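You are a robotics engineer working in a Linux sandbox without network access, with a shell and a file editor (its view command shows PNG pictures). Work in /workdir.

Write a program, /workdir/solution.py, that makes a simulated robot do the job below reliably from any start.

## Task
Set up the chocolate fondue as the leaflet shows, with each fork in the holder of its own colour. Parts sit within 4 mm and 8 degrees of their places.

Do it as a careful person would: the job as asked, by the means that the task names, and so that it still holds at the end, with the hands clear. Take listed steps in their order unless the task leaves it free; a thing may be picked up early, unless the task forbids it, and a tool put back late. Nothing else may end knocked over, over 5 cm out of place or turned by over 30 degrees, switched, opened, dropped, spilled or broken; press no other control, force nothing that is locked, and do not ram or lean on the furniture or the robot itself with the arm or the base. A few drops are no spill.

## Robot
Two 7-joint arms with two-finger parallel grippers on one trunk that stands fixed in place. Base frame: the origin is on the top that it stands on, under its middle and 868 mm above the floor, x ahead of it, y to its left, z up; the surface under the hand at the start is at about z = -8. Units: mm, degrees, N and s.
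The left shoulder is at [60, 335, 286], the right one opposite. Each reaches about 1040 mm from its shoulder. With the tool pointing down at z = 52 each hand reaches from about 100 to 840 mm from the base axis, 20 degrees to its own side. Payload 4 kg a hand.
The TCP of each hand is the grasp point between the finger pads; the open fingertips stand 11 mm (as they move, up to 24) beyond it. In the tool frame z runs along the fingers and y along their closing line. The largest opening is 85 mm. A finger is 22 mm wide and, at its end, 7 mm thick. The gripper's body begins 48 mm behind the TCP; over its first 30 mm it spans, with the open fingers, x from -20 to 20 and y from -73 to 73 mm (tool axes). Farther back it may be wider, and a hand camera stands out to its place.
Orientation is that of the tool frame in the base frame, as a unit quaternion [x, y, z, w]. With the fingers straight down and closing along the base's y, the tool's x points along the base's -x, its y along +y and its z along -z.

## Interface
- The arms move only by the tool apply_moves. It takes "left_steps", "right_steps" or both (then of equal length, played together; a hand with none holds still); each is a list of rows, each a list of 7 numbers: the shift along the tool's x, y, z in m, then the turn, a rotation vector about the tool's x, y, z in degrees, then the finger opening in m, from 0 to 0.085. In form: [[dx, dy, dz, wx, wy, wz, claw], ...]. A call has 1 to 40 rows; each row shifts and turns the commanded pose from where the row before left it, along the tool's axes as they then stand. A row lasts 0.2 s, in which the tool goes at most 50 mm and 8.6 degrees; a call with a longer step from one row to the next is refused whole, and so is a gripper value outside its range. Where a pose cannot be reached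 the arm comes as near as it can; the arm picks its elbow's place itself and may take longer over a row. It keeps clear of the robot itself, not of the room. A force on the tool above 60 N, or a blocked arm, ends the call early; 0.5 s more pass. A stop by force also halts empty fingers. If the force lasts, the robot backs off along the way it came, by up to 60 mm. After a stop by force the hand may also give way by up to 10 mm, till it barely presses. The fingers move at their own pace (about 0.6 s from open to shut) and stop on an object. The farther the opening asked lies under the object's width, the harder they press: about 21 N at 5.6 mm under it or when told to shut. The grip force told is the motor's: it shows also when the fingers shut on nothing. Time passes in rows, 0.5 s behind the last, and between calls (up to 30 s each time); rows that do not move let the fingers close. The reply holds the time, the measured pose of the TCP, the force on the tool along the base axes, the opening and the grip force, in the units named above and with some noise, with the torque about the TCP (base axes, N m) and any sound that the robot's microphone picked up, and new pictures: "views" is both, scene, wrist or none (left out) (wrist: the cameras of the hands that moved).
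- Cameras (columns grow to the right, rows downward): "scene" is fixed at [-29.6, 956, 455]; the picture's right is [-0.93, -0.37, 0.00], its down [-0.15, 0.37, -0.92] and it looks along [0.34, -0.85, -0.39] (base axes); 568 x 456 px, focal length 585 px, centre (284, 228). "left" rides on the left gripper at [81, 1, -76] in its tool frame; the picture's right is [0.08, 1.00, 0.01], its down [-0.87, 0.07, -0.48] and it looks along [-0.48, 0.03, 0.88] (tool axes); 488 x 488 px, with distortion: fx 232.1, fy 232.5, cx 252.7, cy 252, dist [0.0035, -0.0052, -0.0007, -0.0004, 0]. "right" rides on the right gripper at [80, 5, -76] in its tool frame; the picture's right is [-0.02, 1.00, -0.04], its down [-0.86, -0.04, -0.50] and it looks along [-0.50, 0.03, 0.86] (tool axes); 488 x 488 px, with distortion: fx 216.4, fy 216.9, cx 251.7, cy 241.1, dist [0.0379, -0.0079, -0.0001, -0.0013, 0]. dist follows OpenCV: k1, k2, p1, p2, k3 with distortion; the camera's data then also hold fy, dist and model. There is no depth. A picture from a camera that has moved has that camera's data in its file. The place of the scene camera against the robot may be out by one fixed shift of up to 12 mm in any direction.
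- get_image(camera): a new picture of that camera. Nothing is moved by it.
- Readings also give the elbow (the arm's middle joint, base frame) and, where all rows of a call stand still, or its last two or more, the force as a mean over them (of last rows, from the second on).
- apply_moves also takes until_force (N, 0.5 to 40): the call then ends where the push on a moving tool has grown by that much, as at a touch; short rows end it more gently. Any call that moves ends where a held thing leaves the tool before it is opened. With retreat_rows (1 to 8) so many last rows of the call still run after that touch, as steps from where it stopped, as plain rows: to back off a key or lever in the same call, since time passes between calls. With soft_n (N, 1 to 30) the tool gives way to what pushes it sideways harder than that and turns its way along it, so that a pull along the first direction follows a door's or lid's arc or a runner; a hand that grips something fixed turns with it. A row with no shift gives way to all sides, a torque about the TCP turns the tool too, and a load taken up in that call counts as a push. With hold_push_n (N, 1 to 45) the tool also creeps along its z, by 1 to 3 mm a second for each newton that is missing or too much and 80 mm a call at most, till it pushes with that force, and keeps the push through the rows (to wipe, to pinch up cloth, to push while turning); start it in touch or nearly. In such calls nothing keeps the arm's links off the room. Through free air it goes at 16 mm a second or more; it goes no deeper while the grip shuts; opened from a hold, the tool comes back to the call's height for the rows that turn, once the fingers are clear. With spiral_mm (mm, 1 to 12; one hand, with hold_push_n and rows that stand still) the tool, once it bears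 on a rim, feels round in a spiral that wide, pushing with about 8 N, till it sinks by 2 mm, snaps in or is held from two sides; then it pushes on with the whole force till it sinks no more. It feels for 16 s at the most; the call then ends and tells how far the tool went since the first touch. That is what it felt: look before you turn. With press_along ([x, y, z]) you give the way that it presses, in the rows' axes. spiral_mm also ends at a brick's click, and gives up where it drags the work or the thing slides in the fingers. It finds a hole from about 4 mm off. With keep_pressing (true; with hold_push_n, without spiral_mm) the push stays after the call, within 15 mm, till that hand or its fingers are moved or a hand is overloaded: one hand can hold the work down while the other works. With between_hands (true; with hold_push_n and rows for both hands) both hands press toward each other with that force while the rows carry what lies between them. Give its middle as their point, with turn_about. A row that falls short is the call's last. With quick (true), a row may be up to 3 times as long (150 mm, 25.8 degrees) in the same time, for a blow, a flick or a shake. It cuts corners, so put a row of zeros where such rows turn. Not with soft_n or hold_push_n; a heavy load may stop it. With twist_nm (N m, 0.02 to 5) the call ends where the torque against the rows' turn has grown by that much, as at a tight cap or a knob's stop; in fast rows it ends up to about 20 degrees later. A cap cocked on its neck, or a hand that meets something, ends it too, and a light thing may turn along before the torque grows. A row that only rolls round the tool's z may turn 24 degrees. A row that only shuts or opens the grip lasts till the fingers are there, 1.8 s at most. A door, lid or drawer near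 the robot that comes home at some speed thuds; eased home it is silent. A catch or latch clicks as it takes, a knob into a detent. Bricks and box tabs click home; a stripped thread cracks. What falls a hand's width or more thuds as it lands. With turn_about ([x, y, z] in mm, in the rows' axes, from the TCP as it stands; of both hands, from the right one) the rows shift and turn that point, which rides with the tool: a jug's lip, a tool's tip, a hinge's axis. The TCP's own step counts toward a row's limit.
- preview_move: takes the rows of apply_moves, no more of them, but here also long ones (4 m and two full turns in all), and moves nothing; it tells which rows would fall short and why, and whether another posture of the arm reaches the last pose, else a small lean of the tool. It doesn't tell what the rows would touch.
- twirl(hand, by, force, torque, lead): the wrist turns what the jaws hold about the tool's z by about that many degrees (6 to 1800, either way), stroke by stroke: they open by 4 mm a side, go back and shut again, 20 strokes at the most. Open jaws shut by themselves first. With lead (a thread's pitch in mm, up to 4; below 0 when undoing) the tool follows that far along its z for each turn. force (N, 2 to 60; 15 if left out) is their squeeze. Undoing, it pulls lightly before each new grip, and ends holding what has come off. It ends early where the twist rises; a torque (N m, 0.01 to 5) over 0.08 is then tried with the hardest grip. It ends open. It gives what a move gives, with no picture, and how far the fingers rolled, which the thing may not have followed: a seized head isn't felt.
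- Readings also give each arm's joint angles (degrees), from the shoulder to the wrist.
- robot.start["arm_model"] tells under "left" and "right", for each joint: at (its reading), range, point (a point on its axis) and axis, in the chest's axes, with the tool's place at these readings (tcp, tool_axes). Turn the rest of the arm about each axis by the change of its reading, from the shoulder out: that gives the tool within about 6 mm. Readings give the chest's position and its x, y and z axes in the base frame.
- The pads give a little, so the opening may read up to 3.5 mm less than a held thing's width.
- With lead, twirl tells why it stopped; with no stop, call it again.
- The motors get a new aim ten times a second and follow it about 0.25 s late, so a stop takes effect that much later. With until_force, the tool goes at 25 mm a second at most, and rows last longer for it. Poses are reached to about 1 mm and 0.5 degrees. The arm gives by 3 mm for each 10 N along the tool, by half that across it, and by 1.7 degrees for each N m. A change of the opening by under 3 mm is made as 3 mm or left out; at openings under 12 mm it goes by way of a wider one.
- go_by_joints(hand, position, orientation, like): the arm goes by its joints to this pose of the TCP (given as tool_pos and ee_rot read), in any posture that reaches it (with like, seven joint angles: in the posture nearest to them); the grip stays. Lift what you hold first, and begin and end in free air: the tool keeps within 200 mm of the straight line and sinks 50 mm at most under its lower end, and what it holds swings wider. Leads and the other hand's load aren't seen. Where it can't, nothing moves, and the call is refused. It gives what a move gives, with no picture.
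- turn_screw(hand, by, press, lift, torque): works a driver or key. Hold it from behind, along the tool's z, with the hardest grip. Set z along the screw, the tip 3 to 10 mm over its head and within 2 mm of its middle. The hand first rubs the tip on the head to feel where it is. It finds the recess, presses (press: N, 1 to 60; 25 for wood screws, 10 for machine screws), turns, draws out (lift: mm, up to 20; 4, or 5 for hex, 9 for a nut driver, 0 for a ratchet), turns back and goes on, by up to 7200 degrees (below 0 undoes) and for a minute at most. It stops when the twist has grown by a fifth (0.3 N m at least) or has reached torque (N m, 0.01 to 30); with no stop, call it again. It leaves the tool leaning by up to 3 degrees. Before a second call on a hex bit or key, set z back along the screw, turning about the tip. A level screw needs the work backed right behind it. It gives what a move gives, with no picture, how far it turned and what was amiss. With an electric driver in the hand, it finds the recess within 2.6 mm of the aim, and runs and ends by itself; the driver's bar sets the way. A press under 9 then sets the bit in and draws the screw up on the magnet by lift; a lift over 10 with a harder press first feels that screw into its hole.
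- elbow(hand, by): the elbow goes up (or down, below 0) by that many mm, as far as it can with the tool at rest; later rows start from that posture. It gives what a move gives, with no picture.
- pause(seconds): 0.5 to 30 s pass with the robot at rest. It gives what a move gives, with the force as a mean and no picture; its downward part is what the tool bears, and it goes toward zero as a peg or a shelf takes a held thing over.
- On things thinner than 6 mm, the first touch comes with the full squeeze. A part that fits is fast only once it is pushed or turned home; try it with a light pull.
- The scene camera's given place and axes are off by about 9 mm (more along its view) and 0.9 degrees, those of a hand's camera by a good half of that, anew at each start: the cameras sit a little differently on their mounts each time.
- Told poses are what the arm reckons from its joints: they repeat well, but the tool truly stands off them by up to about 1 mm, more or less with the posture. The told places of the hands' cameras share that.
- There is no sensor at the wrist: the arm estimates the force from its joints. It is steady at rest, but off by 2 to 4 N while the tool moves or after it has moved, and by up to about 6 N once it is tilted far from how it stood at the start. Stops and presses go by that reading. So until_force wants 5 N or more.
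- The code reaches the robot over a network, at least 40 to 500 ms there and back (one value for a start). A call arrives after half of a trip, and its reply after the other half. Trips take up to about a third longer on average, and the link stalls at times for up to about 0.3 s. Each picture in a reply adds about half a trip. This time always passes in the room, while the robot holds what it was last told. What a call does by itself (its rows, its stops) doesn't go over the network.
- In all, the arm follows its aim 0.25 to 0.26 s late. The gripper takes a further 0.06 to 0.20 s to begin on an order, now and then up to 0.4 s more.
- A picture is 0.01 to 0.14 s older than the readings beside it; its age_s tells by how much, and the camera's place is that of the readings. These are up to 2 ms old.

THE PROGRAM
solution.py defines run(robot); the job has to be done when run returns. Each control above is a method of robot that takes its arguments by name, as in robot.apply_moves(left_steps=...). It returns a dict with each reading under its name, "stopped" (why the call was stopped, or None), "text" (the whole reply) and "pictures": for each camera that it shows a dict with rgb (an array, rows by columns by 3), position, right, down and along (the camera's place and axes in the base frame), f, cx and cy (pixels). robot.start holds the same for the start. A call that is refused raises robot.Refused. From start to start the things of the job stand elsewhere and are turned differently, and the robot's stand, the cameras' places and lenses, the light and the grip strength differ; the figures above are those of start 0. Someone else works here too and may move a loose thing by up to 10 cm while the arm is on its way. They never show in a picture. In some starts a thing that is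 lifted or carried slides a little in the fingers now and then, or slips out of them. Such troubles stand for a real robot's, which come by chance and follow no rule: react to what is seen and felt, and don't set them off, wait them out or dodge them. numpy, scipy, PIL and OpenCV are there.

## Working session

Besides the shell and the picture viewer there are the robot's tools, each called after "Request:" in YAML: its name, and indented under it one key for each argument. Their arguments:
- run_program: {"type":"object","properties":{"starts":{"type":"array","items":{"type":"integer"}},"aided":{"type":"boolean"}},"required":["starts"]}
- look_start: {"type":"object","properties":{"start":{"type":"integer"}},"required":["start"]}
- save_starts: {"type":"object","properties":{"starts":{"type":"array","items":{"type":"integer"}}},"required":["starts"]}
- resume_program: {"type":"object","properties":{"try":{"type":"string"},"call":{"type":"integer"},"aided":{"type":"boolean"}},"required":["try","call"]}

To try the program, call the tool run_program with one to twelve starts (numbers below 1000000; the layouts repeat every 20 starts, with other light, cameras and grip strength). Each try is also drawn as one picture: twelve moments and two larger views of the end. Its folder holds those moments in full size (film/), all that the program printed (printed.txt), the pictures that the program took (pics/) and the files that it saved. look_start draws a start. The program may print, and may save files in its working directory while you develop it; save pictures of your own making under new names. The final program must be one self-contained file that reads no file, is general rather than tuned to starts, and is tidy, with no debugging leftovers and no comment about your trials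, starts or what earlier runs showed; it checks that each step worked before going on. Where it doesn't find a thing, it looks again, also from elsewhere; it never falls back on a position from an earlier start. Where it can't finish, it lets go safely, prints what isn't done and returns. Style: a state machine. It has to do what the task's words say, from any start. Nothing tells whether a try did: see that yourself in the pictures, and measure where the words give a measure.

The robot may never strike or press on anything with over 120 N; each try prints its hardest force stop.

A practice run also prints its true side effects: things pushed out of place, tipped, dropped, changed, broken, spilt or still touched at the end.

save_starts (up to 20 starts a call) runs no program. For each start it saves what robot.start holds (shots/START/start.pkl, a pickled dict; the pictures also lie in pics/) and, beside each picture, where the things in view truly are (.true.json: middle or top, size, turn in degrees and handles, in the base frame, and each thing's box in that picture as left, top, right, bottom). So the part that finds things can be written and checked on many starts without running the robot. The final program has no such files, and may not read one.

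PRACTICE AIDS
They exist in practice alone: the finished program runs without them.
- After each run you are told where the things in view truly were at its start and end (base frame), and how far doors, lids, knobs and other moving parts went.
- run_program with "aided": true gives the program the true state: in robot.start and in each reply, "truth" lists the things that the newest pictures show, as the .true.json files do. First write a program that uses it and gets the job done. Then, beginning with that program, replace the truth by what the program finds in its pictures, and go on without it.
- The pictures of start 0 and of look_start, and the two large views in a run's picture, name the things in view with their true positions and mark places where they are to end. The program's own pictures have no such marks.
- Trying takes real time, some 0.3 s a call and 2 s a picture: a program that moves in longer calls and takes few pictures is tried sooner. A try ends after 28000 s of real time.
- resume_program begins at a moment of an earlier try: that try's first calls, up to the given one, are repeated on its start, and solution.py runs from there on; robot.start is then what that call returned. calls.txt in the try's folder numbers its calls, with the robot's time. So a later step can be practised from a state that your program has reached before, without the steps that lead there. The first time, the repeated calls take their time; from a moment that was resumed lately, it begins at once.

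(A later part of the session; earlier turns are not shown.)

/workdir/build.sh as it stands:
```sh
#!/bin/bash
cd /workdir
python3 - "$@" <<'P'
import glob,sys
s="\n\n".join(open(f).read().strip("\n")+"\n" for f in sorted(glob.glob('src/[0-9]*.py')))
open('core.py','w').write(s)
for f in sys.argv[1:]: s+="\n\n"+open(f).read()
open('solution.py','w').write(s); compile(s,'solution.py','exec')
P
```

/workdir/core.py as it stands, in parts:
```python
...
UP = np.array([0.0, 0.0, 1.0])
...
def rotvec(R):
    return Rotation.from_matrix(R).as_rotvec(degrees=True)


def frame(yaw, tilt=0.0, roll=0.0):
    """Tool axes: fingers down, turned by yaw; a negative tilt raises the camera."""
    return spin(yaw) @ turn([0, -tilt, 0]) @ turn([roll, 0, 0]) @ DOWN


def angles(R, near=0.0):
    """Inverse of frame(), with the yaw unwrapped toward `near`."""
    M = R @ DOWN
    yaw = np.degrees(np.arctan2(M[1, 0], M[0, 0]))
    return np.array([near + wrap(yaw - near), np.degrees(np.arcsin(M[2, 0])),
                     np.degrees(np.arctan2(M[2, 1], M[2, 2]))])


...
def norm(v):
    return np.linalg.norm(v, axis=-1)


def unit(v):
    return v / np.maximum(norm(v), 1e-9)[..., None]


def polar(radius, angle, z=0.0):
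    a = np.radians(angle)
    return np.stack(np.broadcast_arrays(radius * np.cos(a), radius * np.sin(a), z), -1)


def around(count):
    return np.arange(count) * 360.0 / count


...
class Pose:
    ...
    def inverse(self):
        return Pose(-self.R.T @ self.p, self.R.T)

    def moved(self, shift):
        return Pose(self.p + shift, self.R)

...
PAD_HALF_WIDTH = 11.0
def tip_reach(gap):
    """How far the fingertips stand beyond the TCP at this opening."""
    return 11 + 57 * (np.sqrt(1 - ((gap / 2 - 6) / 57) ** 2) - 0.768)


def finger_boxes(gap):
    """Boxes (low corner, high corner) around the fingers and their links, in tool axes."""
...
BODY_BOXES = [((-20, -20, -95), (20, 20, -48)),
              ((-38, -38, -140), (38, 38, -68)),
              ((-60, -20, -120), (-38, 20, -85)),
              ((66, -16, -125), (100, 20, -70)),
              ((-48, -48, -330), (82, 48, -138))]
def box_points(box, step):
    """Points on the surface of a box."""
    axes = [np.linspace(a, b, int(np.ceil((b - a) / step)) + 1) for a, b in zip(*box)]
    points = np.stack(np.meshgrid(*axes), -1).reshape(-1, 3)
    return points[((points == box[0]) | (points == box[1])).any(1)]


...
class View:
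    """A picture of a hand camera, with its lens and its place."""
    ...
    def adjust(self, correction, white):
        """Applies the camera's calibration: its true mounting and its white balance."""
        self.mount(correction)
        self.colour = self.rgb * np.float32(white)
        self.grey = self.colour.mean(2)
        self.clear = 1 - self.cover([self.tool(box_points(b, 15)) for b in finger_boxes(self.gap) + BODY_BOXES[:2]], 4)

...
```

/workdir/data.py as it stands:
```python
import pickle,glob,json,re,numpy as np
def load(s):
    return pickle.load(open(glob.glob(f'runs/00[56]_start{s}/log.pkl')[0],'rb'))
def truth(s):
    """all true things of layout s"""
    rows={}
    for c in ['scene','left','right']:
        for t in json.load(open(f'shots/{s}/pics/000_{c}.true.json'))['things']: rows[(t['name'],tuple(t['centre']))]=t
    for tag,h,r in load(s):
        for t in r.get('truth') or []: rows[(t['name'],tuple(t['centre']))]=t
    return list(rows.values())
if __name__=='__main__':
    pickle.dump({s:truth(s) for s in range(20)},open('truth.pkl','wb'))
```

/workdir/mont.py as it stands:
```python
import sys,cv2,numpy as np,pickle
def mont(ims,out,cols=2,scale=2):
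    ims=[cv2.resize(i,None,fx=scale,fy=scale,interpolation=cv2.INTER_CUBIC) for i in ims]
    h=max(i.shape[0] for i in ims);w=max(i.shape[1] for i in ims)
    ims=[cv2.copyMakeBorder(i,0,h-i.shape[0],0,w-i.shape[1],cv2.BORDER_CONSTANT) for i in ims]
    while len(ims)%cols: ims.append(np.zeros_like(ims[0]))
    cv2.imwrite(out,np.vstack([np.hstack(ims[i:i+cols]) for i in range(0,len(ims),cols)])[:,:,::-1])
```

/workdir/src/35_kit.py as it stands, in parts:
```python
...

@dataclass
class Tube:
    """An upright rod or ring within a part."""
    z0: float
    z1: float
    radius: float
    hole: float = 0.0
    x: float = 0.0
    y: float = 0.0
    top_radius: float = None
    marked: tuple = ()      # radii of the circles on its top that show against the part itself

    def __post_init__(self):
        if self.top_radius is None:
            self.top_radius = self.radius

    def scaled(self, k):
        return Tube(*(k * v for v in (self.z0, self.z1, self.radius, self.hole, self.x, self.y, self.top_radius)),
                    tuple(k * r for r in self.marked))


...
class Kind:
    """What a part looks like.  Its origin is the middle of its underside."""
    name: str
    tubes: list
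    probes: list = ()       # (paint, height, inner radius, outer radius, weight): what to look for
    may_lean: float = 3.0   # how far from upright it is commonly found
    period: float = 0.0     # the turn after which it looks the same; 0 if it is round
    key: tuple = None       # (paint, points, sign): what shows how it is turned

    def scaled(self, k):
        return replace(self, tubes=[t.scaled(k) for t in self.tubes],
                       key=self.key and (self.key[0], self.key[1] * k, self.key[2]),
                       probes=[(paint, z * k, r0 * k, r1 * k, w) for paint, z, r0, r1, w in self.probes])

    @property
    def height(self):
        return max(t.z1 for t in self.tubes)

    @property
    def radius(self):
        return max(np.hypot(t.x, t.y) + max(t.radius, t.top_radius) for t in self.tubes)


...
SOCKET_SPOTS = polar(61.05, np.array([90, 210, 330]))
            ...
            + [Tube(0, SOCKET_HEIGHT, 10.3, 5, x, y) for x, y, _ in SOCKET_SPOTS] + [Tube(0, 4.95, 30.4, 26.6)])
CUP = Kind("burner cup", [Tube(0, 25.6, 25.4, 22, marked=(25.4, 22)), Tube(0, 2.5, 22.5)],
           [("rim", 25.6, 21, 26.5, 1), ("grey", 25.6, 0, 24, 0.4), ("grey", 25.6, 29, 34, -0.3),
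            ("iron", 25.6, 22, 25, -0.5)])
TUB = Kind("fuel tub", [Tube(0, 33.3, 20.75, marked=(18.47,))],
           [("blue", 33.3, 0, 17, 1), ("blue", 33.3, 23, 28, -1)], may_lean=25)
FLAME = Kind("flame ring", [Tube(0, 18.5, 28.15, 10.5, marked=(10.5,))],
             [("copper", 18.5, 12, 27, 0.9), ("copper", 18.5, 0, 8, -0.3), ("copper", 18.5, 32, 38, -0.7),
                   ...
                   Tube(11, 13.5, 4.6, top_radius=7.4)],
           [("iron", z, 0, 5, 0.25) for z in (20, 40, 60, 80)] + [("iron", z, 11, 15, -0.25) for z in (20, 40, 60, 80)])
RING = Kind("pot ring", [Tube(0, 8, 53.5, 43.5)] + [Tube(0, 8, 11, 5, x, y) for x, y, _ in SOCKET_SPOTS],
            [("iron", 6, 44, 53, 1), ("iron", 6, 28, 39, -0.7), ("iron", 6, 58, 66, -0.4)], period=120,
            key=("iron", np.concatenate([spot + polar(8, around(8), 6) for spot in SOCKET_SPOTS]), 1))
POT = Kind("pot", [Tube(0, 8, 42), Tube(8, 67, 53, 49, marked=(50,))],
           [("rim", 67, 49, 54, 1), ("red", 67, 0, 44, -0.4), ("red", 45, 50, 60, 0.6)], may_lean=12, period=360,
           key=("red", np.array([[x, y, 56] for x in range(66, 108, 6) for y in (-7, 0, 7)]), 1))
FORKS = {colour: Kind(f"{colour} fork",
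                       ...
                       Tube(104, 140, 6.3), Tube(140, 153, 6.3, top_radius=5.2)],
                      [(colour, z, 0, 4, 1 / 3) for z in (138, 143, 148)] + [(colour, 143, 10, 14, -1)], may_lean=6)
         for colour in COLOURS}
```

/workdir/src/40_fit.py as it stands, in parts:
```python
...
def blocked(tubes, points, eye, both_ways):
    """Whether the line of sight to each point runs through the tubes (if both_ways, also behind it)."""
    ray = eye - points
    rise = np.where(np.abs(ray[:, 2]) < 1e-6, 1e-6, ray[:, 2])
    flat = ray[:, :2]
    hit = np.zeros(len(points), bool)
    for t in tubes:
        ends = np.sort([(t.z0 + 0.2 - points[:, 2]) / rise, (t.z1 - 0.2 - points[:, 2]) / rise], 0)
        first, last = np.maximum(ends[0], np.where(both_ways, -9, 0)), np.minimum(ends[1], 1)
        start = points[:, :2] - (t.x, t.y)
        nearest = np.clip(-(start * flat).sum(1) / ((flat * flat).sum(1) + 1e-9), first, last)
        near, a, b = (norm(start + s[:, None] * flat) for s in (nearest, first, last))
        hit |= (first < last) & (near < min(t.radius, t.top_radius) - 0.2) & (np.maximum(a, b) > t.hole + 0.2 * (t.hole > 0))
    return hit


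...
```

```bash
cd /workdir && python3 - <<'E'
p='src/35_kit.py'; s=open(p).read()
s=s.replace("Tube(0, 25.6, 25.4, 22, marked=(25.4, 22))","Tube(0, 25, 25.4, 22.2, marked=(25.4, 22.2))").replace('25.6','25')
s=s.replace("Tube(0, 33.3, 20.75, marked=(18.47,))","Tube(0, 33.7, 20.5, marked=(18.25,))").replace('33.3','33.7')
s=s.replace("Tube(0, 18.5, 28.15,","Tube(0, 17.8, 27.9,").replace('18.5','17.8')
s=s.replace("[Tube(0, 8, 53.5, 43.5)] + [Tube(0, 8, 11, 5, x, y)","[Tube(0, 7.6, 55, 45.5)] + [Tube(0, 7.6, 11.2, 5, x, y)").replace('("iron", 6, 44, 53, 1)','("iron", 6, 46, 54, 1)').replace('("iron", 6, 58, 66, -0.4)','("iron", 6, 60, 68, -0.4)')
s=s.replace("[Tube(0, 8, 42), Tube(8, 67, 53, 49, marked=(50,))]","[Tube(0, 8, 43), Tube(8, 17.3, 46.5, top_radius=52.8), Tube(17.3, 66.6, 52.8, marked=(49.5, 52.8)),\n                   *[Tube(48, 66, 9, x=x, drawn=False) for x in range(60, 104, 7)]]")
s=s.replace('''show against the part itself
''','''show against the part itself
    drawn: bool = True      # False if it only stands in for a shape's bulk
''').replace("tuple(k * r for r in self.marked))","tuple(k * r for r in self.marked), self.drawn)")
s=s.replace('''    key: tuple = None       # (paint, points, sign): what shows how it is turned
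''','''    key: tuple = None       # (paint, points, sign): what shows how it is turned
    grip: Grip = None
''').replace('''@dataclass
class Kind:''','''@dataclass
class Grip:
    """How a part is held: across its middle, or by its wall at `offset` from the middle."""
    width: float
    tips: tuple             # heights for the lowest fingertip corner, the best one first
    offset: float = 0.0
    max_tilt: float = 40.0

    def scaled(self, k):
        return Grip(k * self.width, tuple(k * z for z in self.tips), k * self.offset, self.max_tilt)


@dataclass
class Kind:''').replace("key=self.key and (","grip=self.grip and self.grip.scaled(k),\n                       key=self.key and (")
s=s.replace('''("iron", 25, 22, 25, -0.5)])''','''("iron", 25, 22, 25, -0.5)], grip=Grip(50.8, (8, 13.5)))''')
s=s.replace("may_lean=25)","may_lean=25, grip=Grip(41, (20,)))")
s=s.replace("17.8), -1))","17.8), -1),\n             grip=Grip(55.8, (4,)))")
s=s.replace('''-0.25) for z in (20, 40, 60, 80)])''','''-0.25) for z in (20, 40, 60, 80)],
           grip=Grip(14.8, (54, 64)))''')
s=s.replace("for spot in SOCKET_SPOTS]), 1))","for spot in SOCKET_SPOTS]), 1),\n            grip=Grip(9.5, (-6,), 50.25))")
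s=s.replace("for y in (-7, 0, 7)]), 1))","for y in (-7, 0, 7)]), 1),\n           grip=Grip(3.3, (42,), 51.15))")
s=s.replace("may_lean=6)","may_lean=6,\n                      grip=Grip(12.6, (112, 122)))")
s+='''
STAND = Kind("leg stand", [Tube(0, 12, 11, 4.5, marked=(4.5,))],
             [("rim", 12, 3, 6, 0.5), ("rim", 12, 10, 12.5, 0.5), ("iron", 12, 7, 10, -0.5), ("copper", 12, 7, 10, -1)])
BLOCK_HEIGHT = 11.7
BOARD_MIDDLE, BOARD_HALF, BOARD_THICKNESS = np.array([0, 19.5]), np.array([435, 133]), 12.0


@dataclass
class Item:
    """A thing in the room."""
    kind: Kind
    pose: Pose

    def surface(self, step=1.4):
        points = []
        for t in self.kind.tubes:
            widest = max(t.radius, t.top_radius)
            a = around(int(6.3 * widest / step) + 4)
            for share in np.linspace(0, 1, int((t.z1 - t.z0) / step) + 2):
                outer, z = t.radius + share * (t.top_radius - t.radius), t.z0 + share * (t.z1 - t.z0)
                radii = np.append(np.arange(t.hole, outer, step), outer) if share in (0, 1) else [outer]
                points += [polar(r, a, z) + (t.x, t.y, 0) for r in radii]
        return self.pose(np.concatenate(points))
'''
open(p,'w').write(s)
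p='src/40_fit.py'; s=open(p).read()
s=s.replace('''    for t in tubes:
        middle = np.array''','''    for t in (t for t in tubes if t.drawn):
        middle = np.array''')
open(p,'w').write(s)
E
cat > src/50_arm.py <<'E'
# ---------------------------------------------------------------- the arms

class Trouble(Exception):
    """A step did not work."""


class Arm:
    UPPER_ARM, FOREARM, WRIST = 421.0, 314.5, 310.0

    def __init__(self, link, name):
        self.link, self.name = link, name
        self.side = 1 if name == "left" else -1
        self.shoulder = np.array([60.0, 335.0 * self.side, 286.0])
        self.opening = 85.0
        self.mounting, self.white = np.zeros(6), np.ones(3)

    def reading(self, key):
        return np.array(self.link.reply[f"{self.name}_{key}"], float)

    @property
    def tool(self):
        return Pose(self.reading("tool_pos"), Rotation.from_quat(self.reading("ee_rot")).as_matrix())

    @property
    def gap(self):
        return float(self.reading("finger_gap"))

    def bearing(self, tool):
        wrist = tool.p - self.WRIST * tool.axis - self.shoulder
        return np.degrees(np.arctan2(wrist[1], wrist[0]))

    def goal_angles(self, tool):
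        """The tool's angles, with the yaw counted as the wrist's roll joint will see it."""
        return angles(tool.R, self.bearing(tool) - 180)

    def present_angles(self):
        tool = self.tool
        return angles(tool.R, self.bearing(tool) - 180 - self.side * self.reading("joint angles")[6])

    def ease(self, tool):
        """How far inside its joint limits the arm is at this pose with its elbow up, in degrees."""
        wrist = tool.p - self.WRIST * tool.axis - self.shoulder
        out, span = np.hypot(*wrist[:2]), norm(wrist)
        bend = (span ** 2 - self.UPPER_ARM ** 2 - self.FOREARM ** 2) / (2 * self.UPPER_ARM * self.FOREARM)
        if abs(bend) >= 1 or out < 110:
            return -90.0
        bend = np.arccos(bend)
        slope = np.arctan2(wrist[2], out) - np.arcsin(self.UPPER_ARM * np.sin(bend) / span)
        if self.UPPER_ARM * np.cos(bend) + self.FOREARM < 0:
            slope = np.arctan2(wrist[2], out) - np.pi + np.arcsin(self.UPPER_ARM * np.sin(bend) / span)
        bearing = self.bearing(tool)
        forearm = polar(np.cos(slope), bearing, np.sin(slope))
        hinge = unit(np.cross(forearm, tool.axis))
        pitch = np.degrees(np.arccos(np.clip(forearm @ tool.axis, -1, 1)))
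        twist = np.degrees(np.arccos(np.clip(hinge @ polar(1, bearing + 90), -1, 1)))
        roll = np.degrees(np.arccos(np.clip(-hinge @ tool.R[:, 1], -1, 1)))
        bend = np.degrees(bend)
        return min(2 * (145 - bend), bend - 20, 117 - pitch, pitch - 12, 80 - twist, 0.6 * (172 - roll))

    def line(self, start, goal, speed=40.0):
        """Poses from `start` to `goal`, each a (position, angles), in steps that one row can make."""
        count = int(max(1, np.ceil(norm(goal[0] - start[0]) / speed), np.ceil(np.abs(goal[1] - start[1]).sum() / 8)))
        return [Pose(start[0] + s * (goal[0] - start[0]), frame(*(start[1] + s * (goal[1] - start[1]))))
                for s in np.arange(1, count + 1) / count]

    def follow(self, poses, still=1, views="none", **options):
        """Runs the tool through the poses.  Returns why the robot stopped early, or None."""
        poses = list(poses) + [poses[-1] if poses else self.tool] * still
        while poses:
            rows, last = [], self.tool
            for pose in poses[:40]:
                step = last.inverse() @ pose
                rows.append([*step.p / 1000, *rotvec(step.R), self.opening / 1000])
                last = pose
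            poses = poses[40:]
            reply = self.link.call("apply_moves", **{f"{self.name}_steps": np.array(rows).tolist()},
                                   views="none" if poses else views, **options)
            if reply["stopped"]:
                return reply["stopped"]
        return None

    def move(self, goal, speed=30.0, **options):
        """A straight move to a pose nearby."""
        start = self.present_angles()
        return self.follow(self.line((self.tool.p, start), (goal.p, angles(goal.R, start[0])), speed), **options)

    def set_fingers(self, opening):
        self.opening = float(np.clip(opening, 0, 85))
        self.follow([], still=2)

    def view(self):
        """The picture in the last reply."""
        view = View(self.link.reply["pictures"][self.name], self.tool, self.gap)
        view.adjust(self.mounting, self.white)
        return view

    def look(self):
        self.follow([], views="wrist")
        return self.view()


class Link:
    """The robot and its newest reply."""

    def __init__(self, robot):
        self.robot, self.reply = robot, robot.start

    def call(self, control, **arguments):
        try:
            self.reply = getattr(self.robot, control)(**arguments)
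        except self.robot.Refused as refusal:
            raise Trouble(f"the robot refused {control}: {refusal}") from None
        return self.reply
E
cat > src/60_plan.py <<'E'
# ---------------------------------------------------------------- planning

def hand_points(gap):
    """Points on the hand in tool axes: (the pads, the rest of the fingers, the body)."""
    fingers = [box_points(b, 6) for b in finger_boxes(gap)]
    return (np.concatenate(fingers[::4]), np.concatenate(fingers[1:4] + fingers[5:]),
            np.concatenate([box_points(b, 9) for b in BODY_BOXES[:-1]] + [box_points(BODY_BOXES[-1], 24)]))


class Terrain:
    """The height of everything on the table, as maps that are grown by several margins."""
    CORNER, CELL, SHAPE = np.array([-50.0, -750.0]), 1.5, (520, 1000)
    MARGINS = (1.5, 3, 6, 9, 15, 24)

    def __init__(self, ground, items):
        heights = ground.copy()
        for item in items:
            points = item.surface()
            np.maximum.at(heights, self.cells(points), points[:, 2])
        self.maps, done = [], 0
        for margin in self.MARGINS:
            size = 2 * round((margin - done) / self.CELL) + 1
            heights = cv2.dilate(heights, cv2.getStructuringElement(cv2.MORPH_ELLIPSE, (size, size)))
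            self.maps.append(heights + margin)
            done = margin

    @classmethod
    def cells(cls, points):
        index = np.clip(np.round((points[:, :2] - cls.CORNER) / cls.CELL).astype(int), 0, np.array(cls.SHAPE) - 1)
        return index[:, 0], index[:, 1]

    @classmethod
    def points(cls):
        index = np.stack(np.indices(cls.SHAPE), -1)
        return np.concatenate([cls.CORNER + cls.CELL * index, 0 * index[..., :1]], -1)

    def clearance(self, points):
        """The widest of the margins that the points keep from everything beside and below them."""
        cells, kept = self.cells(points), 0.0
        for margin, heights in zip(self.MARGINS, self.maps):
            if (points[:, 2] < heights[cells]).any():
                break
            kept = margin
        return kept

    def lift_needed(self, points):
        """How much higher the points must be to keep the widest margin."""
        return float((self.maps[-1][self.cells(points)] - points[:, 2]).max())


def grasp_pose(grip, yaw, tilt, tip):
    """The tool's pose in a part's axes, with the lowest fingertip corner at the height `tip`."""
    R = frame(yaw, tilt)
    aside = np.clip(0.25 * tilt, -7, 7)
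    touch = grip.offset * R[:, 1] + (tip + (PAD_HALF_WIDTH - abs(aside)) * np.sin(np.radians(abs(tilt)))) * UP
    return Pose(touch - R @ [aside, 0, tip_reach(grip.width)], R)


def strain(arm, tool):
    """A cost that is zero where the arm reaches with ease, and endless where it does not reach."""
    ease = min(arm.ease(tool), arm.ease(tool.moved(70 * UP)))
    return np.inf if ease < 2 else 0.02 * max(0, 22 - ease) ** 2


def crowding(terrain, tool, hand):
    """A cost for the hand's nearness to things, endless where it would touch them."""
    pads, fingers, body = (terrain.clearance(tool(points)) for points in hand)
    return 12 / pads + 30 / fingers + 60 / body if pads and fingers >= 3 and body >= 3 else np.inf


@dataclass
class Plan:
    pick: Pose
    opening: float
    place: Pose     # where the part is to end
    cost: float


def best_place(arm, terrain, held, targets, opening):
    """Of the part's poses that will do, the best for a tool at `held` in the part's axes: (cost, pose)."""
    hand, best = hand_points(opening), (np.inf, None)
    for cost, k in sorted((strain(arm, t @ held) + extra, k) for k, (t, extra) in enumerate(targets)):
        if cost >= best[0]:
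            break
        cost += crowding(terrain, (targets[k][0] @ held).moved(6 * UP), hand)
        if cost < best[0]:
            best = cost, targets[k][0]
    return best


def plan_grasp(arm, item, terrain, goal_terrain, targets, avoid=()):
    """The cheapest way to pick up the item and to set it down at one of the targets, or None."""
    grip, options = item.kind.grip, []
    bulk = Item(replace(item.kind, tubes=[t for t in item.kind.tubes if t.x or t.y]), item.pose)
    for yaw in around(48):
        wall = grip.offset * frame(yaw)[:, 1]
        if any(norm(wall[:2] - (t.x, t.y)) < t.radius + 22 for t in bulk.kind.tubes):
            continue
        for tilt in np.arange(-grip.max_tilt, 16, 5):
            for rank, tip in enumerate(grip.tips):
                held = grasp_pose(grip, yaw, tilt, tip)
                pick = item.pose @ held
                roll = abs(angles(pick.R)[2])
                cost = strain(arm, pick) + 0.006 * tilt ** 2 + 0.1 * max(tilt, 0) + 0.02 * roll ** 2 + 2 * rank
                cost += sum(8 for other in avoid if norm(rotvec(other.R.T @ pick.R)) < 25)
                options += [(cost + extra, held, min(grip.width + spare, 85)) for spare, extra in ((24, 0), (13, 3))]
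    hands = {opening: hand_points(opening) for opening in {o[2] for o in options}}
    picks = [(cost + crowding(terrain, item.pose @ held, hands[opening]), held, opening)
             for cost, held, opening in options if cost < np.inf]
    best = None
    for cost, held, opening in sorted(picks, key=lambda o: o[0])[:400]:
        if cost == np.inf or best and cost + 4 >= best.cost:
            break
        more, target = best_place(arm, goal_terrain, held, targets, grip.width + 12)
        if more < np.inf and (best is None or cost + more < best.cost):
            best = Plan(item.pose @ held, opening, target, cost + more)
    return best


def route(arm, terrain, goal, load=None):
    """Poses that take the tool up, across and down to `goal`, clear of everything.  `load` is in tool axes."""
    here, first, last = arm.tool.p, arm.present_angles(), arm.goal_angles(goal)
    body = np.concatenate([*hand_points(arm.opening)] + ([] if load is None else [load]))
    level = max(here[2], goal.p[2])
    while True:
        a, b = np.array([*here[:2], level]), np.array([*goal.p[:2], level])
        across = arm.line((a, first), (b, last), 25)
        lift = max(terrain.lift_needed(pose(body)) for pose in across)
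        if lift > 0:
            level += lift + 0.1
        elif level < 380 and min(arm.ease(pose) for pose in across) < -8:
            level += 30
        else:
            break
    up = arm.line((here, first), (a, first), 25) if level > here[2] + 1 else []
    down = arm.line((b, last), (goal.p, last), 25) if level > goal.p[2] + 1 else []
    return up + across + down
E
./build.sh; python3 - <<'E'
from off import *
# check ease() against real joint readings
for s in (0,7):
  for t,h,r in load(s)[1:]:
    class L: reply=r
    a=Arm(L,h); j=r[h+'_joint angles']
    print(h[0],t,np.round(j).astype(int),round(a.ease(a.tool)),a.present_angles().round(),a.goal_angles(a.tool).round()) if s==0 or t=='cal' else 0
E
```

```text
l first [  55   20  -14   88   15   84 -142] 21 [-110.  -15.    0.] [-110.  -15.    0.]
l cal [  51   23  -10  104   11   63 -152] 15 [-95. -10.  -0.] [-95. -10.  -0.]
l cal [-10  19 -40 135 -29  24 -87] 19 [-95.  25.  -0.] [-95.  25.  -0.]
l cal [  64   27  -18  114   32   57 -144] 22 [-140.  -22.   -0.] [-140.  -22.   -0.]
l cal [  3  35 -60 113  27  57 -71] 40 [-185.   10.    0.] [-185.   10.    0.]
l cal [-34  14 -91 145  47  22 -48] -2 [-229.  -19.    0.] [-229.  -19.    0.]
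l cal [ 26  51 -64  98  46  89 -11] 47 [-275.   25.   -0.] [-275.   25.   -0.]
l zone [   1   19  -33  112   21   60 -135] 29 [-90. -10.  -0.] [-90. -10.  -0.]
l zone [   6    4  -37  129   12   55 -141] 20 [-90. -10.   0.] [-90. -10.   0.]
l zone [ -10   -5  -18  137   11   50 -105] 16 [-90. -10.  -0.] [-90. -10.  -0.]
l zone [  -9   12  -17  118   17   52 -108] 40 [-90. -10.  -0.] [-90. -10.  -0.]
l zone [-27  13 -12 117  17  49 -86] 36 [-90. -10.   0.] [-90. -10.   0.]
l zone [-34  -2  -8 134  13  44 -72] 20 [-90. -10.  -0.] [-90. -10.  -0.]
r cal [ 52  35   0  82  -7  70 136] 22 [  5. -10.  -0.] [  5. -10.  -0.]
r cal [ 99  28  27 112  19  35  94] 29 [ 5. 25.  0.] [ 5. 25.  0.]
r cal [ 44  33  10  99 -32  58 124] 32 [-40. -22.   0.] [-40. -22.   0.]
r cal [ 90  40  43  91 -21  67  52] 52 [-85.  10.   0.] [-85.  10.   0.]
r cal [113  20  58 130 -36  23  22] 8 [-130.  -20.   -0.] [-130.  -20.   -0.]
r cal [ 73  52  50  78 -46  93 -13] 39 [-175.   25.   -0.] [-175.   25.   -0.]
r zone [ 50  10  35 111 -18  59  83] 45 [-90. -10.  -0.] [-90. -10.  -0.]
r zone [ 60  -7  24 127  -6  54  57] 38 [-90. -10.   0.] [-90. -10.   0.]
r zone [ 54 -18  39 131   2  60  73] 29 [-90. -10.   0.] [-90. -10.   0.]
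r zone [ 51   9  58 115 -19  63 106] 47 [-90. -10.  -0.] [-90. -10.  -0.]
r zone [ 32  14  63 112 -23  69 131] 35 [-90. -10.  -0.] [-90. -10.  -0.]
r zone [ 36 -16  54 128   4  64 105] 29 [-90. -10.  -0.] [-90. -10.  -0.]
l cal [  48   22  -10  105   11   62 -148] 16 [-95. -10.   0.] [-95. -10.   0.]
l cal [-15  19 -40 134 -27  26 -85] 21 [-95.  25.  -0.] [-95.  25.  -0.]
l cal [  60   26  -20  117   34   56 -143] 23 [-140.  -22.    0.] [-140.  -22.    0.]
l cal [  0  34 -58 113  25  56 -66] 40 [-185.   10.   -0.] [-185.   10.   -0.]
l cal [-41  15 -92 145  43  21 -38] -2 [-229.  -19.   -0.] [-229.  -19.   -0.]
l cal [ 23  49 -63 100  46  87  -7] 49 [-275.   25.    0.] [-275.   25.    0.]
r cal [ 50  38  -3  76  -6  73 134] 22 [  5. -10.   0.] [  5. -10.   0.]
r cal [ 94  30  22 108  21  37  94] 30 [ 5. 25. -0.] [ 5. 25. -0.]
r cal [ 42  36   6  94 -29  59 120] 33 [-40. -22.   0.] [-40. -22.   0.]
r cal [ 85  41  36  86 -17  68  48] 50 [-85.  10.   0.] [-85.  10.   0.]
r cal [105  20  49 126 -31  23  17] 9 [-130.  -20.   -0.] [-130.  -20.   -0.]
r cal [ 70  53  45  72 -45  94 -18] 35 [-175.   25.    0.] [-175.   25.    0.]
```

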